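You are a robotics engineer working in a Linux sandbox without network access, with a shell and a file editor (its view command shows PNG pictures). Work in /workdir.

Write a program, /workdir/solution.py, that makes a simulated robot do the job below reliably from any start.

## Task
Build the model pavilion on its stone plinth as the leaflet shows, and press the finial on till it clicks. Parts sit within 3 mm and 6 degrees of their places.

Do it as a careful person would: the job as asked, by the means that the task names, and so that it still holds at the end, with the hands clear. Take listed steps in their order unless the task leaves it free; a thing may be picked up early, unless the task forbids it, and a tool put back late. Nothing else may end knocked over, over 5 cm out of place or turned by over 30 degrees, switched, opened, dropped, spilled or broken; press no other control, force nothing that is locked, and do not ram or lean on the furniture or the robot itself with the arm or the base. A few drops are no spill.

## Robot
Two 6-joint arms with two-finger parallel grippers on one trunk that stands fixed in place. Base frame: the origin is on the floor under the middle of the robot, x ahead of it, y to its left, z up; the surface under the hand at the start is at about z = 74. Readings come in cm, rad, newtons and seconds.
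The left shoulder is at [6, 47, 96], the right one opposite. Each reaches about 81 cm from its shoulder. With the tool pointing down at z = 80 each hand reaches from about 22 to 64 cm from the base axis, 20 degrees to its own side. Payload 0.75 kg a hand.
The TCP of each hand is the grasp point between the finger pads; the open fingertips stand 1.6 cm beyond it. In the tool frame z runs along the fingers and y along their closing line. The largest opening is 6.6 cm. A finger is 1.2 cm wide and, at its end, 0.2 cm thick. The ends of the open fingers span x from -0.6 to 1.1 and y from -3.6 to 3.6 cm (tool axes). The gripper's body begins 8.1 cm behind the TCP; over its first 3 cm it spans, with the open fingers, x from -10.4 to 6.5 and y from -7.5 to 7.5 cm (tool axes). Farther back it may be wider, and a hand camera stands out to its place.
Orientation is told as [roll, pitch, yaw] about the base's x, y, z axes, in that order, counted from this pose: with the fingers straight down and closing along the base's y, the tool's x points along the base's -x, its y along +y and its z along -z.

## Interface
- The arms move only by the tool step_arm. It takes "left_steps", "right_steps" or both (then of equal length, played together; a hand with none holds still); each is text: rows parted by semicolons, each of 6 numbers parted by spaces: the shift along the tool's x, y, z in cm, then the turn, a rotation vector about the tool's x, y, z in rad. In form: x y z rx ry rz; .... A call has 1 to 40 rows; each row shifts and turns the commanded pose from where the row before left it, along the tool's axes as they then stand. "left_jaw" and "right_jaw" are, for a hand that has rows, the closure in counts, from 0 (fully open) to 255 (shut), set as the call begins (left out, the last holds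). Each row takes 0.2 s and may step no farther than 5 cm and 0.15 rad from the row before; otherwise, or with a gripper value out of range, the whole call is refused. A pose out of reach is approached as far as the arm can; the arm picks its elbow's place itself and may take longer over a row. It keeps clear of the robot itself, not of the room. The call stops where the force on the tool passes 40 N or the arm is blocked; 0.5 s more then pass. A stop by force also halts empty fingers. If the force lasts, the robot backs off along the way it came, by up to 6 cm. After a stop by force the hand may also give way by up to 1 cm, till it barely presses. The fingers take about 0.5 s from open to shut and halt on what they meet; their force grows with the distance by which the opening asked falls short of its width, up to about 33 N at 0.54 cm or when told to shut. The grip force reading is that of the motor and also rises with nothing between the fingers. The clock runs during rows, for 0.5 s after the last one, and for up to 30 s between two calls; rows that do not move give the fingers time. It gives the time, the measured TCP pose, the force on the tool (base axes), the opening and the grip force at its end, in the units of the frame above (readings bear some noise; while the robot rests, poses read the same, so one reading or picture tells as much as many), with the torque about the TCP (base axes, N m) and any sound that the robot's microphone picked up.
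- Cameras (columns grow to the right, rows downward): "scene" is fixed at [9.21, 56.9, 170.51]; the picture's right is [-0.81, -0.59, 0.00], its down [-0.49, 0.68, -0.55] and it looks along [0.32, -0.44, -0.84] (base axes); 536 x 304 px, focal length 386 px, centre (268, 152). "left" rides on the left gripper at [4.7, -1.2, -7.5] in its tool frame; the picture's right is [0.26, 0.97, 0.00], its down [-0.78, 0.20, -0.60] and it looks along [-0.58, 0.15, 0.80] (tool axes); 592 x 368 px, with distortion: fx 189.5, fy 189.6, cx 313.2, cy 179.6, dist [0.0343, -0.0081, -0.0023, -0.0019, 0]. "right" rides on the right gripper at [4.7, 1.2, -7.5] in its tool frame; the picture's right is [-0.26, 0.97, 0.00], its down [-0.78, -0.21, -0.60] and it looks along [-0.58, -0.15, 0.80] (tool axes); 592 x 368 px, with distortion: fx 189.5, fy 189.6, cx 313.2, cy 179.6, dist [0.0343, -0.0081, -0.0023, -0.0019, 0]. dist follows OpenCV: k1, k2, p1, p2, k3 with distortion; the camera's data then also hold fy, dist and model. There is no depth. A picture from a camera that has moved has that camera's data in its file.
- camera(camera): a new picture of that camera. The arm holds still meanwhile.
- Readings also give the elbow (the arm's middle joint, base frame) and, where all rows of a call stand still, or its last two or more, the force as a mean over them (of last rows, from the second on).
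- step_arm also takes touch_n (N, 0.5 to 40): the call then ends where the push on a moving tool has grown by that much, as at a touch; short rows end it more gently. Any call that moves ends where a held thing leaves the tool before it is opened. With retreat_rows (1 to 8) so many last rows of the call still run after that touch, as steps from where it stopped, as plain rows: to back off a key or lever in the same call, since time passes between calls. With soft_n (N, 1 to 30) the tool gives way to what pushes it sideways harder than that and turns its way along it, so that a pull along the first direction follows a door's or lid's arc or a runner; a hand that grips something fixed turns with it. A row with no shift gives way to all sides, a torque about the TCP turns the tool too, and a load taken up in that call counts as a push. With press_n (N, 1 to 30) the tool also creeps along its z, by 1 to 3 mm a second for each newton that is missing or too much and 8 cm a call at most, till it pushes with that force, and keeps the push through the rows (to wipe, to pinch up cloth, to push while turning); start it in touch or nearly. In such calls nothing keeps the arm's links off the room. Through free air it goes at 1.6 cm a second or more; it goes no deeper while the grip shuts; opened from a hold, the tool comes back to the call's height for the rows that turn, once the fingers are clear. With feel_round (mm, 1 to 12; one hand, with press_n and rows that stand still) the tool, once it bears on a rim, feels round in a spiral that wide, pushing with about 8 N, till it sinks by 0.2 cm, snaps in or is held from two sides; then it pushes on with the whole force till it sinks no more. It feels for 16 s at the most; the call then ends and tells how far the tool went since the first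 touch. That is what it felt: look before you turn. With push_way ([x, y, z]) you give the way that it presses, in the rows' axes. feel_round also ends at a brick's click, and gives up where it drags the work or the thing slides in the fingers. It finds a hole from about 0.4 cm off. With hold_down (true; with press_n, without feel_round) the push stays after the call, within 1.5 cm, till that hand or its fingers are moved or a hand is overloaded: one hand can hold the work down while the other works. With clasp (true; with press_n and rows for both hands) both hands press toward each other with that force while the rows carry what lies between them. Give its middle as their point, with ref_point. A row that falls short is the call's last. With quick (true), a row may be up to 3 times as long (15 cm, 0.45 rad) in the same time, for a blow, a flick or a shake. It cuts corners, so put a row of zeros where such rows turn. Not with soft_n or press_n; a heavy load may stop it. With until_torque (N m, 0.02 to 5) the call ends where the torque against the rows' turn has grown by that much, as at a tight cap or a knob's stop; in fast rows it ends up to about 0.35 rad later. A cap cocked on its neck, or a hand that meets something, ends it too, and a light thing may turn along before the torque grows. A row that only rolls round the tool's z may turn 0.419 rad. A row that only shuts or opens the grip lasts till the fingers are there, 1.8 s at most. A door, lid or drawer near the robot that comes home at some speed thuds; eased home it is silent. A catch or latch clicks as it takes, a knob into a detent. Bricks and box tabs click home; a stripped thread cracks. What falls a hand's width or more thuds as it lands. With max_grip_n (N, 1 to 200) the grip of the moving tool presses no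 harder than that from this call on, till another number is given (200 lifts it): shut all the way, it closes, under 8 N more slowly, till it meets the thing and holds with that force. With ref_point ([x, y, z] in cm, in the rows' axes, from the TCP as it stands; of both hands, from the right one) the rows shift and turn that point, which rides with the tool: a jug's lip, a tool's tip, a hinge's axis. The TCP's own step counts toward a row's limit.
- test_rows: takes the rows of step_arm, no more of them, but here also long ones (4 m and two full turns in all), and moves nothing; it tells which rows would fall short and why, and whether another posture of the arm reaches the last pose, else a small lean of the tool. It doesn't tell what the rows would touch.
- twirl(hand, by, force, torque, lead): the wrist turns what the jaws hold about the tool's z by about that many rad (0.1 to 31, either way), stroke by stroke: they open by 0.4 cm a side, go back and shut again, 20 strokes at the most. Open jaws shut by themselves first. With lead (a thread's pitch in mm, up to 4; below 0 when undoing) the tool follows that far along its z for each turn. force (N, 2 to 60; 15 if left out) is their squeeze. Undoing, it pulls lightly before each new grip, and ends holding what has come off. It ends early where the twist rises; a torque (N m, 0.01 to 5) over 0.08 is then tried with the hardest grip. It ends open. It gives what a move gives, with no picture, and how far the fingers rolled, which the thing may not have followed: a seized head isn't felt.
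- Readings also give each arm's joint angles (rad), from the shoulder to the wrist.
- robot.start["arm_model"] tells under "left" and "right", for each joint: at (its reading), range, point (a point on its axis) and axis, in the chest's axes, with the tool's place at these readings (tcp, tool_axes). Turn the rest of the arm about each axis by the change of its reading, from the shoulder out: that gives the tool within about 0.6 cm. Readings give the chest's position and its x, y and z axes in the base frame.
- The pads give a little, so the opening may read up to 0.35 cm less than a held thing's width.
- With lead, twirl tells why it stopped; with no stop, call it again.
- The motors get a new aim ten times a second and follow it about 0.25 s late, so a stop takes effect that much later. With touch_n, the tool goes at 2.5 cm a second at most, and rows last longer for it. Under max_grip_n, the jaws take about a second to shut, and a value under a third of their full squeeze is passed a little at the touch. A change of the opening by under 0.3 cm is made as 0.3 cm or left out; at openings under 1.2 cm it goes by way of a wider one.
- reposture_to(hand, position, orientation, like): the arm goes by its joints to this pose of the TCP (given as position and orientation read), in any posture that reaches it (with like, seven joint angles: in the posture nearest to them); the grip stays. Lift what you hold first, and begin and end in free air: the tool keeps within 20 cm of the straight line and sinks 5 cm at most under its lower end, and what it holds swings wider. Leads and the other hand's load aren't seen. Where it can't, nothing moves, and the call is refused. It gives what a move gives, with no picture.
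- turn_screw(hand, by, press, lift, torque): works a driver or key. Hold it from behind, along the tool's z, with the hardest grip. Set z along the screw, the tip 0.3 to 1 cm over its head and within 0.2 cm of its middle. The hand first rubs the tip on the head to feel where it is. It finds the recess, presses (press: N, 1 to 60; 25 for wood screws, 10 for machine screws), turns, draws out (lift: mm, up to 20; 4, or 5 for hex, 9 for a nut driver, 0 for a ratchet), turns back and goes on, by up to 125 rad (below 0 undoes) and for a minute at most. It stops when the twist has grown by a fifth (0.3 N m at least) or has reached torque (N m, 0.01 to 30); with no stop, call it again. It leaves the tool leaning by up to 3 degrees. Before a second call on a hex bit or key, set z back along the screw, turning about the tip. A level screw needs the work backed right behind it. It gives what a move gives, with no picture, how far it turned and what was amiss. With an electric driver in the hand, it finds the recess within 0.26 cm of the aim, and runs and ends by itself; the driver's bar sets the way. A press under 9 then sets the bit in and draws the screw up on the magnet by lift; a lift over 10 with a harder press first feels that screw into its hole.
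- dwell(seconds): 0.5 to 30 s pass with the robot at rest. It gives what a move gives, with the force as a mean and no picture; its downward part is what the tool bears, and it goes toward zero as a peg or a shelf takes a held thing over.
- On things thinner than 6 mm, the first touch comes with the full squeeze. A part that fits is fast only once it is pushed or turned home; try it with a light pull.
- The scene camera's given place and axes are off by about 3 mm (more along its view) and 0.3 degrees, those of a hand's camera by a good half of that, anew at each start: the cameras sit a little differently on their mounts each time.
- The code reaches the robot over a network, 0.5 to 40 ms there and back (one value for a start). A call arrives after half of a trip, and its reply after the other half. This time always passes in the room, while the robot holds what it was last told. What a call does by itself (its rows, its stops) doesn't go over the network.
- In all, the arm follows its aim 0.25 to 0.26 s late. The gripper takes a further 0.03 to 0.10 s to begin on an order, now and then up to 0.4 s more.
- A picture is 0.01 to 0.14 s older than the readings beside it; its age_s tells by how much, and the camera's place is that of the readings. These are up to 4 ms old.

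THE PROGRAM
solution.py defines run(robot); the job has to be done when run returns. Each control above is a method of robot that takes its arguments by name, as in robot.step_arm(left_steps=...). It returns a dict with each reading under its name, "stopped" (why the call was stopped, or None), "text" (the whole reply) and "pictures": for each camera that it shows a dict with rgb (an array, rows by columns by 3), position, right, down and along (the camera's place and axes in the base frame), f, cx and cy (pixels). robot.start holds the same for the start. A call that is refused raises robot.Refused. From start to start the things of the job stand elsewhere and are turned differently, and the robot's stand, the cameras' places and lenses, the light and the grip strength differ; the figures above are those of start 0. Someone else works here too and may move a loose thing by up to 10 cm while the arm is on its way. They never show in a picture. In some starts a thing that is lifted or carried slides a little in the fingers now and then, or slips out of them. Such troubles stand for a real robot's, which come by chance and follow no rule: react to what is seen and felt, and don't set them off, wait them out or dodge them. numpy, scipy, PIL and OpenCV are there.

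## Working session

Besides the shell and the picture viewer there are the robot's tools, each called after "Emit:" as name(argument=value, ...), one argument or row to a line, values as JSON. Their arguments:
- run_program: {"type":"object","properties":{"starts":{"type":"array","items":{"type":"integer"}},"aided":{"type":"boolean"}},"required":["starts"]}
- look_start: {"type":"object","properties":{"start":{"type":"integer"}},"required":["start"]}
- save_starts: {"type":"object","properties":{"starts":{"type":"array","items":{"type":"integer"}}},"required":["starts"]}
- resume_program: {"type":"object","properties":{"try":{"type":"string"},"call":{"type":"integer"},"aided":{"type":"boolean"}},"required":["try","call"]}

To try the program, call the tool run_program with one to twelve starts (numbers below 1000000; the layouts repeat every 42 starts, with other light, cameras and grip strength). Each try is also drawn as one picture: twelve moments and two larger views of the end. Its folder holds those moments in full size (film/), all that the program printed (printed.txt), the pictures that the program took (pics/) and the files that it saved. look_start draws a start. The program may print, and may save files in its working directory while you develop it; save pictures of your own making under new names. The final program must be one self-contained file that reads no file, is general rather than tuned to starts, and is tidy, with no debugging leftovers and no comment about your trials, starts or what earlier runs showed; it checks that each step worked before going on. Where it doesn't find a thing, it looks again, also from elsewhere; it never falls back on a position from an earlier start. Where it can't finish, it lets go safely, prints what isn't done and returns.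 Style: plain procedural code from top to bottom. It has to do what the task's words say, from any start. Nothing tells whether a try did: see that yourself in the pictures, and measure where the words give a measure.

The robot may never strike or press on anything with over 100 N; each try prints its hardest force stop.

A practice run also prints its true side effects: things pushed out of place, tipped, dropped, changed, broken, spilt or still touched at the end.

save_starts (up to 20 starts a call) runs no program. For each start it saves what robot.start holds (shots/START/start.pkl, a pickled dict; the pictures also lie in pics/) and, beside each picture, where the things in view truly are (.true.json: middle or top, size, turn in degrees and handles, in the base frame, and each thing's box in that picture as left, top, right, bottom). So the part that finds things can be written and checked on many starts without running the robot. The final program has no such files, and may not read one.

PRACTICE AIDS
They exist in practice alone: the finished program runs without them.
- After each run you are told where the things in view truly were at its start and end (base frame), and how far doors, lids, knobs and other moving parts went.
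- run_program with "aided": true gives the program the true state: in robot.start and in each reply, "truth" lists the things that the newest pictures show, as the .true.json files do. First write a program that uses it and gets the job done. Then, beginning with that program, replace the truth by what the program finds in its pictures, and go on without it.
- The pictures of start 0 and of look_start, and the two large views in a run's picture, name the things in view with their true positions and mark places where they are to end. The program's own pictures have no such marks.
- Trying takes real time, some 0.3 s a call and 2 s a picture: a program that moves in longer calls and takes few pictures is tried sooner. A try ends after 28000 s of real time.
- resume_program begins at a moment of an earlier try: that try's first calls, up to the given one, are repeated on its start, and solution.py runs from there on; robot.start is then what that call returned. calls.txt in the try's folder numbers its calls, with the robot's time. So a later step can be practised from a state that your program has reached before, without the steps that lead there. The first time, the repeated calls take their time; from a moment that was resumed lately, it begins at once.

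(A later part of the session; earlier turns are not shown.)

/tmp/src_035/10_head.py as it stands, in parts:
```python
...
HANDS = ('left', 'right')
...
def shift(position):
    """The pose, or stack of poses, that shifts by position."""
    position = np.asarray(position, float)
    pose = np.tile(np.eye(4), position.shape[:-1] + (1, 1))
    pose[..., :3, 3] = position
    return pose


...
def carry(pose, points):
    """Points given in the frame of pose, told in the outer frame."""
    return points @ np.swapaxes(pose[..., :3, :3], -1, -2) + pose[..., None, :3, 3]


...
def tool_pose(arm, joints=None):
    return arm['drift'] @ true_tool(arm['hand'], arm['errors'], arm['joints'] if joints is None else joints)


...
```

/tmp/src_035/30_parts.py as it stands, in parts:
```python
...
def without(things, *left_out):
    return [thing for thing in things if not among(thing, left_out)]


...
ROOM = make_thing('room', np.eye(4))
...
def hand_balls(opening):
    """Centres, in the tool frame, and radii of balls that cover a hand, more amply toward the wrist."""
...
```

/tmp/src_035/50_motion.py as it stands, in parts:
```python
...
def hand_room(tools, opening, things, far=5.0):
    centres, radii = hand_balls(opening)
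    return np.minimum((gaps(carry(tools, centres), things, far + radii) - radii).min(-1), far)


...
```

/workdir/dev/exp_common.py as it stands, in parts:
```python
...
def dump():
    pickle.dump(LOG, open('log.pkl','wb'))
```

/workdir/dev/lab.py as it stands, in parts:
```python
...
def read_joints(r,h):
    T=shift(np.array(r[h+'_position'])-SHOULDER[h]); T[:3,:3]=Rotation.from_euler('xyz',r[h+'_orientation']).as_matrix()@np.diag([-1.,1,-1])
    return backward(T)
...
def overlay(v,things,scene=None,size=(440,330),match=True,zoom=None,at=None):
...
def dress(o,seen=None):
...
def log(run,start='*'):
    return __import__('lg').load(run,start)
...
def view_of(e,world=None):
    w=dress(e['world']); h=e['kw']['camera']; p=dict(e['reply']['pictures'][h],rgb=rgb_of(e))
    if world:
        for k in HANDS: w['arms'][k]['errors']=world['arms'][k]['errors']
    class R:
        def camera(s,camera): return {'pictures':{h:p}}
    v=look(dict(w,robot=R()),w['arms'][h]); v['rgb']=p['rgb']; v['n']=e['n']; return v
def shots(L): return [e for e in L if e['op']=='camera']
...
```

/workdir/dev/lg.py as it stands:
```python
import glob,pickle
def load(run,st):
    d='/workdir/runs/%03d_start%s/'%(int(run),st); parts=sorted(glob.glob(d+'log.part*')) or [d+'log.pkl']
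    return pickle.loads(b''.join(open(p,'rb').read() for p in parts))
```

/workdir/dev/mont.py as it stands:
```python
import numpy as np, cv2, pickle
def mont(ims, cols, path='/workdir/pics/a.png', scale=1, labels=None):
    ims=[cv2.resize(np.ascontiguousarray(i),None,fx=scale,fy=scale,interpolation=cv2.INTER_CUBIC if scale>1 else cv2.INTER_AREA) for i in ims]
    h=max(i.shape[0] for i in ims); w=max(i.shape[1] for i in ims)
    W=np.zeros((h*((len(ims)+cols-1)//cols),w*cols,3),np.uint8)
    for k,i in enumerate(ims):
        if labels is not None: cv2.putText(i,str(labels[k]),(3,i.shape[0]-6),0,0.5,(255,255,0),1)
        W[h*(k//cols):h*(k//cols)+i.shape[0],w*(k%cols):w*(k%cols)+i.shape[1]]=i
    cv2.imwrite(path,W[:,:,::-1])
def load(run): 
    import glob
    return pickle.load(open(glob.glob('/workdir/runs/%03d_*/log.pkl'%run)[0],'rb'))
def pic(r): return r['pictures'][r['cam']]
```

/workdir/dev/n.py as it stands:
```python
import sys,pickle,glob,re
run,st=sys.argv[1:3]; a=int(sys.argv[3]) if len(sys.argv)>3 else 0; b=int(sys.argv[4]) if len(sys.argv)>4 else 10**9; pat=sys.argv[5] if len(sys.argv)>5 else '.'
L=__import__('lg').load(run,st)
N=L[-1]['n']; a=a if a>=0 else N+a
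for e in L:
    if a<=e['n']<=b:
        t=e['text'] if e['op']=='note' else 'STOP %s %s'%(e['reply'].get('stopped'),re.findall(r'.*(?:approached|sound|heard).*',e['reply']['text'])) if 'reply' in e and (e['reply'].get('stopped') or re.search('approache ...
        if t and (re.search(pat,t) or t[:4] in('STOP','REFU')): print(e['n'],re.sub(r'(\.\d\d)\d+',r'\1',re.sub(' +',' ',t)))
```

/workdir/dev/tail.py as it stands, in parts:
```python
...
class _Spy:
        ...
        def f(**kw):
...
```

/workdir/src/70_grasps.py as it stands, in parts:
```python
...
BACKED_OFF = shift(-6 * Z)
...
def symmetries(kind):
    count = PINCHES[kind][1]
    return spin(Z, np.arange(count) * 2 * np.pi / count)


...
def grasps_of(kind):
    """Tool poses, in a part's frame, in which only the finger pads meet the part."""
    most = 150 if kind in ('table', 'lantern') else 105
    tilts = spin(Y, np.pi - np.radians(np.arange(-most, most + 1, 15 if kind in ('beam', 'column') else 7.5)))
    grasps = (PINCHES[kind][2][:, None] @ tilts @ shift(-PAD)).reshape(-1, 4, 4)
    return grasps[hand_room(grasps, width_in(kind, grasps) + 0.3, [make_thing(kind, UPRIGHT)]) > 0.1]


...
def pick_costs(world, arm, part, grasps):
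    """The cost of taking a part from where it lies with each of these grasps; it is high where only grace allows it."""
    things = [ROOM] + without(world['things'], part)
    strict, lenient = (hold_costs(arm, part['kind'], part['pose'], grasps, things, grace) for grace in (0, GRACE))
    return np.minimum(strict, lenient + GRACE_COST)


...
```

Emit:
run_program(
  starts=[42,43,44,45,46,47,48,49,50,53,54,19],
  aided=true,
)

```text
start 42: the program ran to its end; ended at 1604 s after 1036 calls; force stops 0; side effects: none; picture: runs/036_start42/film.png
truly, at the start (base frame, cm): 
truly, at the end (base frame, cm): stone plinth middle [37.6, 1.2, 75.2], turned 97.0 degrees; pavilion column middle [31.7, -5.1, 80.7], turned 66.0 degrees; pavilion column middle [41.3, 7.2, 80.7], turned 23.0 degrees; pavilion column middle [30.3, 5.9, 80.7], turned 7.0 degrees; pavilion railing middle [35.7, 6.5, 77.7], turned 7.0 degrees; pavilion railing middle [31.0, 0.4, 77.7], turned -83.0 degrees; pavilion railing middle [37.1, -4.4, 77.7], turned 7.0 degrees; model table middle [36.4, 1.1, 77.5], turned 66.0 degrees; pavilion beam middle [35.8, 6.6, 85.9], turned 7.0 degrees; large pavilion roof middle [36.5, 1.1, 88.5], turned 97.0 degrees; pavilion lantern middle [36.5, 1.1, 92.2], turned 97.0 degrees; small pavilion roof middle [36.5, 1.2, 96.1], turned 7.0 degrees; roof finial middle [36.5, 1.2, 99.7], turned 173.0 degrees; parts holder middle [36.4, 32.6, 74.9], turned -95.0 degrees
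The pavilion is built.
calls 1036 pictures 226 cpu 158 real 1966

start 43: the program ran to its end; ended at 1825 s after 1145 calls; force stops 0; side effects: none; picture: runs/036_start43/film.png
truly, at the start (base frame, cm): 
truly, at the end (base frame, cm): stone plinth middle [44.7, -2.6, 75.2], turned -79.0 degrees; pavilion column middle [50.2, 4.0, 80.7], turned 26.0 degrees; pavilion column middle [52.3, -6.8, 80.7], turned 10.0 degrees; pavilion column middle [41.4, -8.9, 80.7], turned -6.0 degrees; pavilion column middle [39.4, 2.0, 80.7], turned -155.0 degrees; pavilion railing middle [46.8, -7.8, 77.7], turned 11.0 degrees; pavilion railing middle [44.8, 3.0, 77.7], turned 11.0 degrees; pavilion railing middle [51.2, -1.4, 77.7], turned 101.0 degrees; model table middle [45.8, -2.4, 77.5], turned -77.0 degrees; pavilion beam middle [44.8, 3.0, 85.8], turned 11.0 degrees; pavilion beam middle [46.8, -7.8, 85.9], turned 11.0 degrees; large pavilion roof middle [45.9, -2.4, 88.5], turned -169.0 degrees; pavilion lantern middle [45.9, -2.4, 92.1], turned -79.0 degrees; small pavilion roof middle [45.9, -2.4, 96.1], turned 101.0 degrees; roof finial middle [45.9, -2.4, 99.7], turned -179.0 degrees
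The pavilion is built.
calls 1145 pictures 239 cpu 193 real 2327

start 44: the program ran to its end; ended at 2151 s after 1293 calls; force stops 0; side effects: none; picture: runs/036_start44/film.png
truly, at the start (base frame, cm): 
truly, at the end (base frame, cm): stone plinth middle [46.3, -0.4, 75.2], turned -89.0 degrees; pavilion column middle [53.0, -5.8, 80.7], turned -17.0 degrees; pavilion column middle [41.9, 5.1, 80.7], turned -121.0 degrees; pavilion column middle [42.0, -5.9, 80.7], turned -14.0 degrees; pavilion column middle [52.9, 5.2, 80.7], turned 166.0 degrees; pavilion railing middle [47.5, -5.9, 77.7], turned -179.0 degrees; pavilion railing middle [52.9, -0.2, 77.7], turned -89.0 degrees; pavilion railing middle [47.3, 5.1, 77.7], turned 1.0 degrees; model table middle [47.4, -0.3, 77.5], turned 112.0 degrees; pavilion beam middle [47.5, -5.9, 85.9], turned 1.0 degrees; pavilion beam middle [47.4, 5.2, 85.9], turned -179.0 degrees; large pavilion roof middle [47.4, -0.4, 88.5], turned -89.0 degrees; pavilion lantern middle [47.5, -0.4, 92.1], turned -179.0 degrees; small pavilion roof middle [47.5, -0.3, 96.1], turned 91.0 degrees; roof finial middle [47.5, -0.3, 99.7], turned -159.0 degrees; parts holder middle [35.1, 24.8, 74.9], turned -84.0 degrees
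The pavilion is built.
calls 1293 pictures 272 cpu 202 real 2573

start 45: the program ran to its end; ended at 2052 s after 1314 calls; force stops 0; side effects: none; picture: runs/036_start45/film.png
truly, at the start (base frame, cm): 
truly, at the end (base frame, cm): stone plinth middle [46.9, 4.7, 75.2], turned -155.0 degrees; pavilion column middle [54.7, 1.0, 80.7], turned -6.0 degrees; pavilion column middle [44.7, -3.6, 80.7], turned -18.0 degrees; pavilion column middle [40.1, 6.4, 80.7], turned -34.0 degrees; pavilion column middle [50.1, 11.0, 80.7], turned 116.0 degrees; pavilion railing middle [49.6, -1.3, 77.7], turned 25.0 degrees; pavilion railing middle [42.4, 1.4, 77.7], turned 115.0 degrees; pavilion railing middle [52.4, 6.0, 77.7], turned 114.0 degrees; model table middle [47.3, 3.6, 77.5], turned 83.0 degrees; pavilion beam middle [49.7, -1.3, 85.9], turned -155.0 degrees; pavilion beam middle [45.1, 8.8, 85.9], turned -155.0 degrees; large pavilion roof middle [47.5, 3.7, 88.5], turned 115.0 degrees; pavilion lantern middle [47.5, 3.7, 92.2], turned 25.0 degrees; small pavilion roof middle [47.4, 3.7, 96.1], turned -65.0 degrees; roof finial middle [47.4, 3.7, 99.7], turned -164.0 degrees; parts holder middle [27.9, 31.2, 74.9], turned -92.0 degrees
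The pavilion is built.
calls 1314 pictures 284 cpu 208 real 2472

start 46: the program ran to its end; ended at 1675 s after 1141 calls; force stops 0; side effects: none; picture: runs/036_start46/film.png
truly, at the start (base frame, cm): 
truly, at the end (base frame, cm): stone plinth middle [49.0, 2.7, 75.2], turned -72.0 degrees; pavilion column middle [56.9, -0.5, 80.7], turned -15.0 degrees; pavilion column middle [46.5, -3.9, 80.7], turned -56.0 degrees; pavilion column middle [43.1, 6.6, 80.7], turned 61.0 degrees; pavilion column middle [53.6, 9.9, 80.7], turned -162.0 degrees; pavilion railing middle [48.3, 8.3, 77.7], turned -162.0 degrees; pavilion railing middle [55.2, 4.7, 77.7], turned -72.0 degrees; pavilion railing middle [51.6, -2.2, 77.7], turned -162.0 degrees; model table middle [50.0, 3.0, 77.5], turned 121.0 degrees; pavilion beam middle [55.4, 4.7, 85.9], turned -72.0 degrees; pavilion beam middle [44.8, 1.4, 85.9], turned -72.0 degrees; large pavilion roof middle [50.1, 3.1, 88.5], turned -73.0 degrees; pavilion lantern middle [50.1, 3.1, 92.1], turned -163.0 degrees; small pavilion roof middle [50.1, 3.1, 96.1], turned -73.0 degrees; roof finial middle [50.1, 3.1, 99.7], turned -83.0 degrees; parts holder middle [35.5, 28.2, 74.9], turned -84.0 degrees
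The pavilion is built.
calls 1141 pictures 244 cpu 177 real 2133

start 47: the program ran to its end; ended at 1614 s after 1066 calls; force stops 0; side effects: none; picture: runs/036_start47/film.png
truly, at the start (base frame, cm): 
truly, at the end (base frame, cm): stone plinth middle [41.4, 6.3, 75.2], turned 70.0 degrees; pavilion column middle [43.7, -0.3, 80.7], turned 12.0 degrees; pavilion column middle [37.1, 13.8, 80.7], turned 38.0 degrees; pavilion column middle [33.3, 3.4, 80.7], turned 38.0 degrees; pavilion railing middle [35.2, 8.5, 77.7], turned 70.0 degrees; pavilion railing middle [42.2, 11.9, 77.7], turned 160.0 degrees; pavilion railing middle [38.5, 1.6, 77.7], turned 160.0 degrees; large pavilion roof middle [40.4, 6.7, 88.5], turned 160.0 degrees; pavilion lantern middle [40.4, 6.7, 92.2], turned 160.0 degrees; small pavilion roof middle [40.5, 6.7, 96.1], turned -109.0 degrees; roof finial middle [40.5, 6.7, 99.7], turned -162.0 degrees; parts holder middle [25.6, 31.5, 74.9], turned -91.0 degrees
The pavilion is built.
calls 1066 pictures 228 cpu 158 real 2046

start 48: the program ran to its end; ended at 1827 s after 1171 calls; force stops 0; side effects: none; picture: runs/036_start48/film.png
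truly, at the start (base frame, cm): 
truly, at the end (base frame, cm): stone plinth middle [34.2, 5.7, 75.2], turned -132.0 degrees; pavilion column middle [35.4, -2.9, 80.7], turned 127.0 degrees; pavilion column middle [34.6, 12.7, 80.7], turned -146.0 degrees; pavilion column middle [27.2, 4.6, 80.7], turned 152.0 degrees; pavilion railing middle [31.2, 0.9, 77.7], turned -42.0 degrees; large pavilion roof middle [35.2, 4.9, 88.4], turned -132.0 degrees; pavilion lantern middle [35.2, 5.0, 92.1], turned -42.0 degrees; small pavilion roof middle [35.2, 5.0, 96.1], turned -132.0 degrees; roof finial middle [35.2, 5.0, 99.7], turned -65.0 degrees; parts holder middle [29.8, 32.4, 74.9], turned -95.0 degrees
The pavilion is built.
calls 1171 pictures 255 cpu 218 real 2447

start 49: the program ran to its end; ended at 1812 s after 1157 calls; force stops 0; side effects: none; picture: runs/036_start49/film.png
truly, at the start (base frame, cm): stone plinth middle [45.4, -9.6, 75.2], turned -83.0 degrees; pavilion column middle [35.3, 27.8, 80.2], turned -90.0 degrees; pavilion column middle [35.3, 22.2, 80.2], turned -90.0 degrees; pavilion column middle [29.7, 27.8, 80.2], turned -90.0 degrees; pavilion column middle [29.7, 22.2, 80.2], turned -90.0 degrees; pavilion railing middle [32.4, 17.0, 77.1], turned 0.0 degrees; pavilion railing middle [32.4, 12.5, 77.1], turned 0.0 degrees; pavilion railing middle [32.4, 8.0, 77.1], turned 0.0 degrees; model table middle [27.9, -2.0, 75.9], turned -73.0 degrees; pavilion beam middle [39.5, 37.6, 74.7], turned 169.0 degrees; pavilion beam middle [59.0, -3.8, 74.7], turned -95.0 degrees; pavilion beam middle [51.4, 24.0, 74.7], turned -92.0 degrees; pavilion beam middle [60.8, 18.6, 74.7], turned -67.0 degrees; large pavilion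 roof middle [50.3, -32.7, 76.6], turned -12.0 degrees; pavilion lantern middle [33.9, -44.2, 75.9], turned -43.0 degrees; small pavilion roof middle [31.5, -33.3, 76.7], turned -16.0 degrees
truly, at the end (base frame, cm): stone plinth middle [45.4, -9.6, 75.2], turned -83.0 degrees; pavilion column middle [51.3, -3.4, 80.7], turned -10.0 degrees; pavilion column middle [40.4, -4.7, 80.7], turned -130.0 degrees; pavilion column middle [41.6, -15.6, 80.7], turned 37.0 degrees; pavilion column middle [52.6, -14.4, 80.7], turned -176.0 degrees; pavilion railing middle [47.1, -15.0, 77.7], turned 7.0 degrees; pavilion railing middle [45.8, -4.1, 77.7], turned -174.0 degrees; pavilion railing middle [51.9, -8.9, 77.7], turned 97.0 degrees; model table middle [46.5, -9.5, 77.5], turned 171.0 degrees; pavilion beam middle [45.9, -4.0, 85.9], turned -173.0 degrees; pavilion beam middle [47.1, -14.9, 85.9], turned 6.0 degrees; large pavilion roof middle [46.6, -9.4, 88.5], turned 97.0 degrees; pavilion lantern middle [46.6, -9.3, 92.1], turned 96.0 degrees; small pavilion roof middle [46.5, -9.3, 96.1], turned 96.0 degrees; roof finial middle [46.5, -9.3, 99.7], turned 171.0 degrees
The pavilion is built.
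calls 1157 pictures 245 cpu 190 real 2313

start 50: the program ran to its end; ended at 1659 s after 1087 calls; force stops 0; side effects: none; picture: runs/036_start50/film.png
truly, at the start (base frame, cm): 
truly, at the end (base frame, cm): stone plinth middle [33.1, -2.9, 75.2], turned -176.0 degrees; pavilion column middle [38.3, 1.9, 80.7], turned -71.0 degrees; pavilion column middle [27.3, 1.1, 80.7], turned -41.0 degrees; pavilion column middle [28.1, -9.9, 80.7], turned -6.0 degrees; pavilion column middle [39.1, -9.1, 80.7], turned 155.0 degrees; pavilion railing middle [33.5, -9.5, 77.7], turned 4.0 degrees; pavilion railing middle [27.7, -4.4, 77.7], turned 94.0 degrees; pavilion railing middle [38.7, -3.6, 77.7], turned 94.0 degrees; model table middle [33.1, -4.0, 77.5], turned -180.0 degrees; pavilion beam middle [32.8, 1.5, 85.9], turned -176.0 degrees; large pavilion roof middle [33.2, -4.0, 88.5], turned -176.0 degrees; pavilion lantern middle [33.2, -3.9, 92.1], turned 4.0 degrees; small pavilion roof middle [33.2, -3.9, 96.1], turned -175.0 degrees; roof finial middle [33.2, -3.9, 99.7], turned -77.0 degrees; parts holder middle [30.2, 25.0, 74.9], turned -88.0 degrees
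The pavilion is built.
calls 1087 pictures 243 cpu 179 real 2059

start 53: the program ran to its end; ended at 1873 s after 1184 calls; force stops 0; side effects: none; picture: runs/036_start53/film.png
truly, at the start (base frame, cm): 
truly, at the end (base frame, cm): stone plinth middle [52.0, -14.1, 75.2], turned -21.0 degrees; pavilion column middle [45.3, -16.3, 80.7], turned -80.0 degrees; pavilion column middle [49.2, -6.0, 80.7], turned -50.0 degrees; pavilion column middle [55.6, -20.2, 80.7], turned -109.0 degrees; pavilion column middle [59.5, -9.8, 80.7], turned -126.0 degrees; pavilion railing middle [47.3, -11.2, 77.7], turned 69.0 degrees; pavilion railing middle [57.5, -15.1, 77.7], turned 70.0 degrees; pavilion railing middle [54.3, -7.9, 77.7], turned -20.0 degrees; model table middle [52.4, -13.1, 77.5], turned 142.0 degrees; pavilion beam middle [50.5, -18.2, 85.9], turned -20.0 degrees; large pavilion roof middle [52.5, -13.1, 88.5], turned 70.0 degrees; pavilion lantern middle [52.5, -13.0, 92.1], turned 70.0 degrees; small pavilion roof middle [52.5, -13.0, 96.1], turned 70.0 degrees; roof finial middle [52.5, -13.0, 99.7], turned 157.0 degrees
The pavilion is built.
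calls 1184 pictures 256 cpu 194 real 2380

start 54: the program ran to its end; ended at 1867 s after 1171 calls; force stops 0; side effects: none; picture: runs/036_start54/film.png
truly, at the start (base frame, cm): 
truly, at the end (base frame, cm): stone plinth middle [47.9, 4.2, 75.2], turned -92.0 degrees; pavilion column middle [54.3, -1.5, 80.7], turned -3.0 degrees; pavilion column middle [43.8, 9.9, 80.7], turned 27.0 degrees; pavilion column middle [43.4, -1.1, 80.7], turned -167.0 degrees; pavilion railing middle [48.8, -1.3, 77.7], turned 178.0 degrees; pavilion railing middle [54.5, 4.1, 77.7], turned 88.0 degrees; model table middle [49.1, 4.2, 77.5], turned 171.0 degrees; pavilion beam middle [54.6, 4.0, 85.9], turned -92.0 degrees; pavilion beam middle [48.9, -1.3, 85.8], turned -2.0 degrees; pavilion beam middle [49.3, 9.7, 85.8], turned -2.0 degrees; large pavilion roof middle [49.0, 4.1, 88.4], turned -2.0 degrees; pavilion lantern middle [49.0, 4.1, 92.1], turned 88.0 degrees; small pavilion roof middle [49.0, 4.1, 96.1], turned -2.0 degrees; roof finial middle [49.0, 4.1, 99.7], turned -161.0 degrees; parts holder middle [29.8, 29.4, 74.9], turned -94.0 degrees
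The pavilion is built.
calls 1171 pictures 251 cpu 181 real 2261

start 19: the program ran to its end; ended at 2759 s after 1521 calls; force stops 5, the hardest at 45 N; side effects: none; picture: runs/036_start19/film.png
truly, at the start (base frame, cm): stone plinth middle [58.0, -13.2, 75.2], turned -5.0 degrees; pavilion column middle [40.8, 17.3, 80.2], turned -92.0 degrees; pavilion column middle [40.6, 11.7, 80.2], turned -92.0 degrees; pavilion column middle [35.2, 17.6, 80.2], turned -92.0 degrees; pavilion column middle [35.0, 12.0, 80.2], turned -92.0 degrees; pavilion railing middle [37.6, 6.7, 77.1], turned -2.0 degrees; pavilion railing middle [37.4, 2.2, 77.1], turned -2.0 degrees; pavilion railing middle [37.2, -2.3, 77.1], turned -2.0 degrees; model table middle [67.5, 19.7, 75.9], turned -20.0 degrees; pavilion beam middle [39.7, 26.8, 74.7], turned -19.0 degrees; pavilion beam middle [50.8, 13.9, 74.7], turned -103.0 degrees; pavilion beam middle [56.6, 6.6, 74.7], turned -98.0 degrees; pavilion beam middle [62.6, 15.9, 74.7], turned -89.0 degrees; large pavilion roof middle [56.6, -44.2, 76.6], turned -100.0 degrees; pavilion lantern middle [31.8, -16.6, 75.9], turned -133.0 degrees; small pavilion roof middle [36.5, -41.7, 76.7], turned 36.0 degrees
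truly, at the end (base frame, cm): stone plinth middle [54.8, -14.8, 75.2], turned -4.0 degrees; pavilion column middle [49.0, -18.8, 80.7], turned -50.0 degrees; pavilion column middle [60.0, -19.6, 80.7], turned -49.0 degrees; pavilion column middle [49.8, -7.8, 80.7], turned -95.0 degrees; pavilion column middle [60.8, -8.6, 80.7], turned -108.0 degrees; pavilion railing middle [49.4, -13.4, 77.7], turned 85.0 degrees; pavilion railing middle [55.3, -8.2, 77.7], turned -4.0 degrees; pavilion railing middle [60.4, -14.1, 77.7], turned 86.0 degrees; model table middle [54.9, -13.7, 77.5], turned -120.0 degrees; pavilion beam middle [54.5, -19.2, 85.9], turned -4.0 degrees; pavilion beam middle [55.3, -8.2, 85.9], turned 176.0 degrees; large pavilion roof middle [55.0, -13.7, 88.5], turned 175.0 degrees; pavilion lantern middle [55.0, -13.7, 92.1], turned -95.0 degrees; small pavilion roof middle [55.1, -13.8, 96.1], turned -5.0 degrees; roof finial middle [55.1, -13.8, 99.7], turned -116.0 degrees
The pavilion is built.
calls 1521 pictures 316 cpu 242 real 2961
```

```bash
cd /workdir/dev; rm -rf /tmp/src_036; cp -r ../src /tmp/src_036; python3 s.py 36; python3 ax3.py 36 >/dev/null; python3 ax4.py 36; df -h /workdir /tmp | cat
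```

```text
19| ta99:uv_uuLPkpdpv. ra196:pwss. ra245:pwss. ra298:pwss. co346:pv. co404:pv^v. co476:pv. co522:pv^v. be630:phv. be686:phv. be742:phwv.n be835:phwv.n la963:pv. la1028:pv. sm1087:pv. fi1125:!LPk!LPk!LPk!LPk!LPkpv<snap>_. 
42| ta67:pv. ra106:pwss. ra159:pwss. ra205:pw^wss. co283:pv. co329:pv. co381:pv. co429:pv. be501:pv. be544:pv. be589:pwvv.n be681:pwv.n la790:pv. la853:pv. sm917:pv. fi957:pv<snap>_. 
43| ta67:pv. ra119:pwss. ra168:pwss. ra222:phwss. co287:pv. co329:pTv^v. co419:pv. co472:pv. be551:pv. be591:phv. be650:pwv.n be730:phw^wv.n la871:pv. la939:pv. sm1018:pv. fi1065:pv<snap>_. 
44| ta121:v_uv_uLPkpv^v. ra243:pwss. ra288:pwss. ra339:phwss. co404:pv. co460:pv. co507:pv. co564:pv. be636:pv. be678:phv. be742:pwv.n be819:phwv.n la947:pv. la1009:p!kpv. sm1132:pv^^v^^v. fi1214:pv<snap>_. 
45| ta66:LPkp!kpv. ra216:phw^w^wss. ra339:pwss. ra391:pwss. co435:pv^v. co510:pv. co567:pv. co624:pTv. be699:phv. be755:pv. be803:pw^wv.n be914:pwvv.nn la1045:pv. la1112:pv. sm1186:pv. fi1233:pv<snap>_. 
46| ta66:pv^v^v^v. ra160:phwss. ra245:pwss. ra293:pws. co340:pv. co391:pv. co450:pv. co503:pv. be574:pv. be618:pv. be661:phwv^wvv.n be798:pwv.n la896:pv. la960:pv. sm1025:pv. fi1071:pv<snap>_. 
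47| ta66:pv. ra104:pwss. ra150:pwss. ra198:pw^w^ws. co297:pv^v. co373:pv. co418:pv. co464:pv. be539:pv. be582:pv. be622:pwv.n be700:pwv.n la805:pv. la870:pv. sm943:pv. fi992:pv<snap>_. 
48| ta67:pv. ra116:pw^ws. ra179:pwss. ra227:pwss. co282:pv. co345:pv. co394:pv. co440:pv. be507:pv. be553:pv. be591:pw^wv.n be688:LPkpwv.n la831:pv. la892:pv. sm956:pv^v^v. fi1052:pv^^v^v<snap>_. 
49| ta66:pv. ra123:pwss. ra173:phwss. ra236:phwss. co314:pv. co364:pv^v. co440:pv. co496:phv. be580:phv. be637:phv. be690:phwv.n be787:phwv.n la912:pv. la976:pv. sm1042:pv. fi1081:pv<snap>_. 
50| ta67:pv. ra104:pwss. ra150:pwss. ra201:phwss. co264:pv. co319:pv. co368:pv^v. co438:pv^v. be542:pv. be583:pv. be624:pw^wv.n be718:pw^wv.n la837:pv. la898:pv. sm966:pv. fi1004:pv<snap>_. 
53| ta67:pdpv. ra127:pwss. ra178:pwss. ra226:phwss. co289:pv. co335:pv. co390:pv. co439:pv. be514:pv. be557:phv. be616:phwvv. be716:LPkphwv.n la877:pv. la946:pv. sm1012:pv^v^v^v. fi1106:pv<snap>_. 
54| ta67:pv. ra123:pwss. ra177:pwss. ra225:pwss. co284:pv. co333:pv. co379:pv. co426:pv. be498:pv. be540:pv. be582:pwvv.pwvv.n be730:pwvv.n la855:!kpv. la973:pv. sm1039:pv. fi1088:pv<snap>_. 
36 | 19 | [ 55. -14.] |   -4 | large +1.1,+0.0 +1.1,+0.0 +1.1,+0.0 | pavil +1.1,+0.0 +1.1,+0.0 +1.1,+0.0 | small +0.1,-1.0 +2.1,-1.0 | 2.3
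36 | 42 | [36.  1.] |   97 | large -0.5,+0.2 -0.5,+0.2 +0.5,+0.2 | pavil +0.5,+0.2 +0.5,+0.2 +0.5,+0.2 | small +0.5,+0.2 +0.5,+1.2 | 1.3
36 | 43 | [46. -2.] |  -79 | large +1.1,-0.0 +1.1,-0.0 +1.1,-0.0 | pavil +1.1,-0.0 +1.1,-0.0 +1.1,-0.0 | small +1.1,-1.0 +1.1,-0.0 | 1.1
36 | 44 | [47. -0.] |  -89 | large +0.0,-0.6 +0.0,-0.6 +0.0,-0.6 | pavil +1.0,-0.6     -     +1.0,-0.6 | small +1.0,-0.6 +1.0,+0.4 | 1.1
36 | 45 | [47.  4.] | -155 | large +1.7,+0.5 +1.7,+0.5 +1.7,+0.5 | pavil +1.7,+0.5 +0.7,+0.5 +1.7,+0.5 | small +0.7,+0.5 +0.7,+0.5 | 0.8
36 | 46 | [50.  3.] |  -72 | large +0.8,+0.8 +0.8,+0.8 +0.8,+0.8 | pavil +0.8,+0.8 -0.2,+0.8 +0.8,+0.8 | small -0.2,-0.2 +0.8,+0.8 | 1.1
36 | 47 | [40.  7.] |   70 | large +0.7,-0.9 +0.7,-0.9 +0.7,+0.1 | pavil +0.7,-0.9 +0.7,+0.1 +0.7,+0.1 | small +1.7,+0.1 +1.7,+0.1 | 1.7
36 | 48 | [35.  5.] | -132 | large +1.9,-0.3 +1.9,-0.3 +1.9,-0.3 | pavil +0.9,-0.3 +1.9,-0.3 +1.9,+0.7 | small +1.9,+0.7 +1.9,+0.7 | 2.0
36 | 49 | [46. -9.] |  -83 | large +1.0,+0.8 +1.0,+0.8 +1.0,+0.8 | pavil +1.0,+0.8 +1.0,+0.8 +1.0,+1.8 | small +0.0,+0.8 +0.0,+1.8 | 1.8
36 | 50 | [33. -4.] | -176 | large +0.6,-0.0 +0.6,-0.0 +0.6,-0.0 | pavil +0.6,-0.0 +0.6,+1.0 +0.6,+1.0 | small -0.4,-0.0 +0.6,+1.0 | 1.2
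36 | 53 | [ 52. -13.] |  -21 | large +1.0,-0.1 +1.0,-0.1 +1.0,-0.1 | pavil +1.0,-0.1     -     +1.0,+0.9 | small +1.0,-1.1 +1.0,+0.9 | 1.3
36 | 54 | [49.  4.] |  -92 | large -0.5,-0.8 -0.5,-0.8 -0.5,-0.8 | pavil +0.5,-0.8     -     -0.5,-0.8 | small -0.5,+0.2 -0.5,-0.8 | 0.9
Filesystem      Size  Used Avail Use% Mounted on
/dev/vda        252G  9.0G   73G  11% /
/dev/vda        252G  9.0G   73G  11% /
```

```bash
cd /workdir/dev; python3 - <<'E'
import lg,re
for st in (19,42,43,44,45,46,47,48,49,50,53,54):
    L=lg.load(36,st)
    print(st,*[re.sub(r'(\.\d)\d+',r'\1',e['text'][7:]) for e in L if e['op']=='note' and e['text'].startswith('  lean')], [re.sub(r'(\.\d\d)\d+',r'\1',re.sub(' +',' ',e['text'][10:])) for e in L if e['op']=='note' and e['text'].startswith('  inspect')][-1].split(']')[0], [(e['n'],e['reply']['stopped'][:60]) for e in L if 'reply' in e and e['reply'].get('stopped')])
E
python3 n.py 36 19 1125 1260 | cut -c1-170 | head -50
```

```text
19 [0.6 0.2 ] [ 0.7 -0.1] [0.7  0.0] [1. 0.86 1. 0.97 0.89 0.95 1. 0.69 0.67 0.67 0.77 [(1136, 'stopped in row 3 (right hand): the force on the tool passed '), (1198, 'stopped in row 2 (right hand): the force on the tool passed '), (1261, 'stopped in row 2 (right hand): the force on the tool passed '), (1324, 'stopped in row 2 (right hand): the force on the tool passed '), (1387, 'stopped in row 2 (right hand): the force on the tool passed ')]
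42 [ 0.5 -0.0] [-0.0 -0.0] [0.3 0.1 ] [0.95 0.95 0.92 1. 1. 0.91 0.74 0.46 0.63 0.82 0.59 []
43 [0.1 0.2] [ 0.0  -0.0] [0.8 0.4] [0.94 0.86 1. 0.98 0.52 0.79 0.85 0.47 0.64 0.75 0.73 []
44 [ 0.1 -0.0] [ 0.1 -1.1] [ 0.0 -0.2] [1. 0.93 0.92 1. 0.48 0.94 0.73 0.83 0.70 0.74 0.68 [(1021, 'stopped in row 7 (right hand): the held thing left the tool;')]
45 [0.5 0.4] [ 0.3 -0.3] [1.1 0.5 ] [0.95 0.95 0.98 1. 0.72 0.89 0.82 0.50 0.68 0.65 0.75 [(125, 'stopped in row 5 (right hand): the held thing left the tool;')]
46 [ 0.6 -0.1] [0.3 0.3] [0.9 0.7] [0.92 0.91 0.90 0.84 0.81 1. 0.55 0.66 0.71 0.70 0.84 []
47 [ 0.5   -0.1] [ 1.3 -0.3] [ 0.1 -0.9] [0.73 0.96 1. 0.98 0.91 0.8 0.92 0.72 0.72 0.79 0.69 []
48 [0.4 0.1 ] [ 1.5  -0.7] [0.5  0.3] [0.92 0.96 0.96 0.96 0.95 0.83 0.58 0.80 0.55 0.72 0.58  []
49 [0.1 0.2] [1.7 1.9] [-0.4  0.2] [0.94 0.86 0.89 0.90 0.78 0.83 0.82 0.67 0.78 0.83 0.56 []
50 [0.4 0.0] [-0.6  0.9] [0.4 0.6] [1. 0.92 0.98 0.88 0.83 0.84 0.88 0.61 0.63 0.61 0.67 []
53 [0.4 0.3] [-0.0  0.0] [ 0.9 -0.1] [1. 0.92 0.9 0.91 0.86 0.76 0.94 0.75 0.67 0.87 0.62 []
54 [0.3 0.3 ] [-0.1 -0.9] [-0.0 -1.2] [0.96 0.99 1. 1. 1. 0.82 1. 0.79 0.64 0.81 0.83 [(864, 'stopped in row 6 (right hand): the held thing left the tool;')]
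1125 measure[1123] -> [0.69 0.75 0.94] 1.3s
1125 check[1123] small roof@[ 55.1 -13.4 93.4] small roof@ -> None 1.3s
1125 seat[1096] right small roof@ -> None 7.0s
1125  height 0.03 [-0.30 0.52 0.19 -5.42 4.74 -1.61]
1125 fill[1087] small roof@ -> True 7.7s
1125 nudge[1125] finial@[ 38.9 -20.2 75.1] finial@ -> False 0.0s
1125 slanting_pick[1125] [1] {} -> plan(inf None None) 0.1s
1125 plan_for[1125] [1] 0.00 -> plan(9.30 right finial@[ 38.9 -20.2 75.1]) 1.3s
1127 travel[1125] left [ 0. -0.35 1.75 0. 1.45 0. ] -> True 0.1s
1129 travel[1125] right [ 0.37 0.41 2.02 0.8 0.67 -0.2 ] 6.60 -> True 0.4s
1130 measure[1129] -> [0.84 1. ] 0.1s
1131 glide[1130] right 0.60 2.93 -> True 0.0s
1132 glide[1131] right 0.30 -> True 0.0s
1136 STOP stopped in row 3 (right hand): the force on the tool passed its limit at 40 N (the readings are from after the stop); the commanded pose is now the measured one
1136 glide[1132] right 0.17 -> False 0.0s
1138 glide[1137] right -> True 0.0s
1139 glide[1138] right -> True 0.0s
1139 let_go[1136] right 2.93 -> None 0.0s
1139 close_on[1130] right finial@[ 39. -20. 75.1] 2.93 -> False 0.0s
1139 lose[1139] finial@[ 39. -20. 75.1] -> None 0.0s
1139 pick_up[1125] plan(9.30 right finial@[ 39. -20. 75.1]) -> False 0.5s
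1141 travel[1139] right [ 0. -0.35 1.75 0. 1.45 0. ] -> True 0.1s
1143 travel[1139] left [-0.64 0.99 1.1 -1.55 1.09 -2.56] 6.60 -> True 0.4s
1147 travel[1144] left [-1.46 1. 0.71 0.82 1.41 -1. ] 6.60 -> True 0.3s
1150 travel[1148] left [-1. 0.49 1.91 -2.68 0.42 2.24] 6.60 -> True 0.3s
1153 travel[1151] left [ 0. -0.35 1.75 0. 1.45 0. ] -> True 0.1s
1156 travel[1151] right [ 1.58 0.1 2.49 -1.45 1.18 -2.41] 6.60 -> True 0.5s
1160 travel[1157] right [ 1.08 1. 0.72 -0.51 1.89 2.1 ] 6.60 -> True 0.3s
1163 travel[1161] right [ 0.91 -0.03 2.72 -2.04 0.55 2.27] 6.60 -> True 0.2s
1164 find_in[1164] [6] finial@[ 39. -20. 75.1] [18] 18 -> (finial@[ 38.9 -20.2 75.2] 0.74) 3.9s
1166 travel[1164] right [ 0. -0.35 1.75 0. 1.45 0. ] -> True 0.1s
1168 travel[1164] left [-1.31 1.11 0.79 0.94 0.74 -0.37] 6.60 -> True 0.4s
1171 travel[1169] left [-1.01 0.88 1.05 -0.38 0.68 2.49] 6.60 -> True 0.2s
1174 travel[1172] left [-1.22 1.04 1.12 1.72 0.62 2.72] 6.60 -> True 0.3s
1178 travel[1175] left [ 0. -0.35 1.75 0. 1.45 0. ] -> True 0.2s
1180 travel[1175] right [ 0.53 0.28 2.48 2.3 0.6 -2.64] 6.60 -> True 0.5s
1184 travel[1181] right [ 0.76 0.31 2.49 -2.55 0.5 -1.53] 6.60 -> True 0.3s
1188 travel[1185] right [ 1.29 0.73 1.63 -0.99 1.53 1.5 ] 6.60 -> True 0.3s
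1189 find_in[1189] [8] finial@[ 38.9 -20.2 75.2] [18] 12 -> (finial@[ 39. -20.1 75.1] 0.84) 1.2s
1189 seek[1139] finial@[ 39. -20.1 75.1] -> True 9.7s
1189 nudge[1189] finial@[ 39. -20.1 75.1] finial@ -> False 0.0s
1189 slanting_pick[1189] [1] {} -> plan(inf None None) 0.1s
1189 plan_for[1189] [1] 0.20 -> plan(9.94 right finial@[ 39. -20.1 75.1]) 1.3s
1191 travel[1189] right [0.49 0.35 2.08 0.6 0.47 0.08] 6.60 -> True 0.2s
1192 measure[1191] -> [0.87 1. ] 0.1s
1193 glide[1192] right 0.60 2.93 -> True 0.0s
1194 glide[1193] right 0.30 -> True 0.0s
1198 STOP stopped in row 2 (right hand): the force on the tool passed its limit at 40 N (the readings are from after the stop); the commanded pose is now the measured one
1198 glide[1194] right 0.17 -> False 0.0s
1200 glide[1199] right -> True 0.0s
```

```bash
cd /workdir/dev; cat > /tmp/a.py <<'E'
exec(open('/workdir/dev/lab.py').read())
np.set_printoptions(precision=2)
L=log(36,19)
S=[e for e in L if e['op']=='snap' and e['name']=='pick_up' and e['n']>=1125]
F=[e for e in L if e['op']=='fit' and e['n']>1125]
for s in S:
    w,(p,)=dress(s['state']); f=[f for f in F if f['n']>s['n']][0]; w2=dress(f['world']); t=[t for t in w2['things'] if t['kind']=='finial'][0]; a=w2['arms'][p['arm']['hand']]
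    T=t['pose']@p['grasp']; c,r=hand_balls(2.93)
    print(s['n'],'axis',t['pose'][:3,2],'pos',t['pose'][:3,3],'tool',T[:3,3],'z',T[:3,2],'y',T[:3,1],'lowest',(carry(T,c)[:,2]-r).min().round(2),round(p['cost'],1))
    if s['n'] in(1125,1189):
      for e in L:
        if e['op']=='step_arm' and f['n']<e['n']<f['n']+8:
            T=tool_pose(a,read_joints(e['reply'],a['hand'])); print('   ',e['n'],T[:3,3],(carry(T,c)[:,2]-r).min().round(2),e['reply'][a['hand']+'_ft_force'])
ims=[]
for n in (1130,1192,1181):
    e=[e for e in shots(L) if e['n']==n][0]; f=[f for f in F if f['n']>=n][0]; w2=dress(f['world']); v=view_of(dict(e,world=w2) if n!=1181 else e); t=[t for t in w2['things'] if t['kind']=='finial'][0]
    ims.append(overlay(v,[t],size=(330,260),zoom=3))
cv2.imwrite('/workdir/pics/a.png',np.hstack(ims)[:,:,::-1])
E
python3 /tmp/a.py
```

```text
1125 axis [ 1.   -0.03 -0.01] pos [ 38.99 -20.04  75.14] tool [ 41.86 -20.58  75.89] z [ 0.01  0.5  -0.87] y [0.03 0.87 0.5 ] lowest 73.69 9.3
    1131 [ 41.75 -22.56  79.28] 77.08 [-4.6, -3.3, 3.7]
    1132 [ 41.88 -21.69  77.55] 75.35 [-4.1, -2.1, 3.4]
    1133 [ 41.94 -20.92  76.42] 74.21 [-11.8, -10.0, 16.3]
    1134 [ 42.03 -20.82  76.44] 74.23 [-16.7, -15.9, 25.0]
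    1135 [ 42.07 -20.78  76.43] 74.22 [-18.3, -16.3, 29.6]
    1136 [ 42.14 -20.69  76.47] 74.26 [1.9, 0.7, 0.6]
    1137 [ 42.14 -20.5   76.61] 74.4 [0.7, -0.2, 2.9]
1189 axis [ 1.   -0.08  0.  ] pos [ 38.97 -20.06  75.1 ] tool [ 41.69 -20.64  75.97] z [ 0.16  0.38 -0.91] y [0.07 0.92 0.39] lowest 73.78 9.9
    1193 [ 41.09 -22.12  79.7 ] 77.51 [-3.4, -1.8, 2.4]
    1194 [ 41.36 -21.35  77.88] 75.69 [-4.9, -3.8, 4.4]
    1195 [ 41.69 -20.74  76.34] 74.14 [-7.6, -6.9, 14.5]
    1196 [ 41.73 -20.74  76.32] 74.13 [-11.9, -9.1, 16.7]
    1197 [ 41.74 -20.7   76.31] 74.11 [-14.5, -13.7, 26.3]
    1198 [ 41.82 -20.59  76.35] 74.15 [2.2, 0.6, -0.7]
    1199 [ 41.82 -20.44  76.48] 74.27 [-0.5, 0.8, 2.5]
1250 axis [ 1.   -0.06 -0.01] pos [ 38.93 -20.04  75.18] tool [ 41.79 -20.6   75.96] z [ 0.02  0.42 -0.91] y [0.06 0.9  0.42] lowest 73.82 9.3
1315 axis [ 1.   -0.07  0.01] pos [ 38.99 -20.04  75.16] tool [ 41.83 -20.67  75.97] z [ 0.04  0.48 -0.87] y [0.05 0.87 0.49] lowest 73.77 9.7
1378 axis [ 1.   -0.06  0.  ] pos [ 38.95 -20.06  75.17] tool [ 41.79 -20.67  75.97] z [ 0.03  0.48 -0.88] y [0.05 0.88 0.48] lowest 73.78 9.6
1440 axis [ 1.   -0.07  0.  ] pos [ 38.87 -20.08  75.13] tool [ 40.95 -20.49  75.94] z [ 0.16  0.31 -0.94] y [-0.06 -0.95 -0.32] lowest 73.91 13.7
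```

View /workdir/pics/a.png

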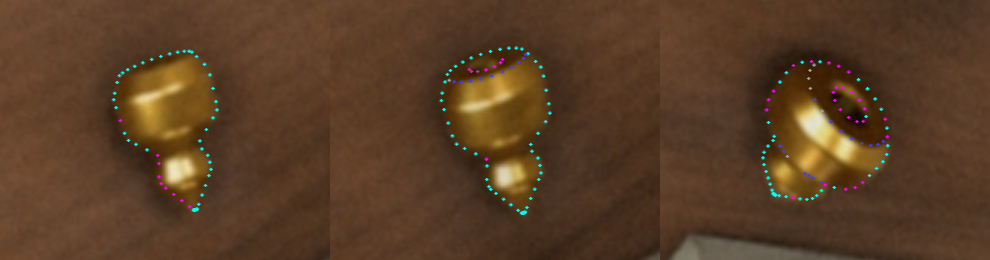

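```bash
cd /workdir/dev; cat > /tmp/a.py <<'E'
exec(open('/workdir/dev/lab.py').read())
np.set_printoptions(precision=2)
L=log(36,19)
s=[e for e in L if e['op']=='snap' and e['name']=='pick_up' and e['n']==1125][0]
pickle.dump(s,open('/tmp/s19.pkl','wb'))
w,(p,)=dress(s['state']); part=p['part']; V=symmetries('finial')[:,None]@grasps_of('finial'); th=without(w['things'],part)
print([(t['kind'],t['pose'][:3,3].round()) for t in th if t.get('site')!='plinth'])
for h in HANDS:
    a=w['arms'][h]; c=pick_costs(w,a,part,V); tot=c+p['onward'][h]; print(h,'onward',p['onward'][h].round(1)); print('pick',c.min(0).round(1))
    for k in np.argsort(tot.ravel())[:8]:
        i,j=np.unravel_index(k,c.shape); T=part['pose']@V[i,j]
        if np.isfinite(tot[i,j]): print(i,j,c[i,j].round(2),tot[i,j].round(2),'z',T[:3,2],'table',hand_room(T,2.93,[ROOM]).round(2),'things',[hand_room(t,2.93,th).round(2) for t in (T,T@BACKED_OFF,shift(3*Z)@T)])
E
python3 /tmp/a.py; cat > /tmp/b.py <<'E'
import lg,re,numpy as np,glob,collections
A=collections.defaultdict(list)
for d in sorted(glob.glob('/workdir/runs/03[56]_start*')):
    run,st=map(int,re.search(r'(\d+)_start(\d+)',d).groups()); L=lg.load(run,st); F={}
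    for e in L:
        if e['op']=='step_arm':
            h='left' if 'left_steps' in e['kw'] else 'right'; F[e['n']]=np.linalg.norm(e['reply'][h+'_ft_force'])
        if e['op']=='note':
            m=re.match(r'(glide|lower|shove|travel|bear_on)\[(\d+)\]',e['text'])
            if m:
                f=[F[n] for n in range(int(m[2])+1,e['n']+1) if n in F]
                if f: A[m[1]+(' F' if '> False' in e['text'] else '')].append((round(max(f)),run,st,e['n'],len(f)))
for k,v in A.items(): print(k,len(v),np.percentile([x[0] for x in v],[50,90,99]),sorted(v)[-9:])
E
PYTHONPATH=. python3 /tmp/b.py
```

```text
[('leaflet', array([ 76., -22.,  74.])), ('rack', array([38.,  8., 74.]))]
left onward [5.1 4.2 4.7 5.1 3.9 3.1 3.2 2.6 2.5 2.5 3.2 4.4 4.3 4.3 4.3 4.3 2.8 2.3 2.3 2.4 2.4 2.4 5.2 5.1 4.  3.6 4.6 5.1]
pick [inf inf inf inf inf inf inf inf inf inf inf inf inf inf inf inf inf inf inf inf inf inf inf inf inf inf inf inf]
right onward [1.9 1.  1.  1.  1.  0.9 0.8 0.8 0.7 0.9 1.6 2.2 2.2 2.1 2.1 2.1 0.8 0.2 0.1 0.1 0.1 0.1 0.1 0.1 0.1 0.1 0.1 0.2]
pick [inf 9.9 inf inf inf inf inf inf inf inf inf inf inf inf inf inf inf inf inf inf inf inf inf inf inf 9.2 inf inf]
20 25 9.18 9.3 z [ 0.03  0.5  -0.87] table -0.28 things [np.float64(0.47), np.float64(2.28), np.float64(0.78)]
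8 1 9.93 10.96 z [ 0.03  0.5  -0.87] table -0.28 things [np.float64(1.13), np.float64(2.39), np.float64(1.04)]
travel 3428 [ 7. 13. 17.] [(18, 35, 31, 540, 1), (18, 36, 19, 54, 1), (18, 36, 44, 1028, 1), (18, 36, 48, 937, 1), (18, 36, 48, 1150, 3), (18, 36, 54, 36, 1), (18, 36, 54, 1050, 1), (19, 35, 31, 733, 2), (19, 36, 42, 63, 1)]
glide 4472 [ 7. 12. 16.] [(18, 36, 54, 1052, 1), (19, 35, 31, 467, 2), (19, 35, 33, 649, 1), (19, 35, 38, 1045, 1), (20, 35, 31, 422, 1), (20, 35, 31, 543, 2), (21, 35, 15, 952, 3), (21, 36, 19, 1449, 3), (37, 35, 10, 1336, 6)]
lower 535 [11. 14. 16.] [(16, 35, 31, 762, 22), (16, 35, 32, 479, 22), (16, 35, 35, 172, 21), (16, 36, 54, 326, 18), (17, 35, 9, 116, 10), (17, 35, 31, 462, 31), (17, 35, 33, 469, 19), (17, 35, 34, 512, 13), (19, 35, 18, 111, 9)]
shove 181 [11.  14.  17.2] [(15, 35, 15, 266, 2), (15, 35, 31, 944, 2), (15, 36, 45, 428, 2), (15, 36, 47, 187, 2), (15, 36, 48, 216, 2), (16, 36, 47, 191, 2), (17, 36, 47, 290, 2), (18, 36, 42, 198, 2), (24, 35, 18, 311, 2)]
bear_on 33 [20.   22.   24.68] [(21, 36, 44, 87, 8), (21, 36, 54, 1139, 8), (22, 35, 18, 120, 8), (22, 35, 31, 92, 8), (22, 35, 31, 123, 9), (22, 36, 49, 1127, 8), (23, 36, 44, 117, 7), (24, 35, 10, 1382, 9), (25, 35, 38, 1183, 9)]
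glide F 8 [33.5  38.3  38.93] [(17, 35, 9, 293, 6), (19, 35, 9, 268, 6), (21, 35, 33, 655, 6), (33, 36, 19, 1198, 4), (34, 36, 19, 1387, 4), (38, 36, 19, 1136, 4), (38, 36, 19, 1261, 6), (39, 36, 19, 1324, 4)]
```

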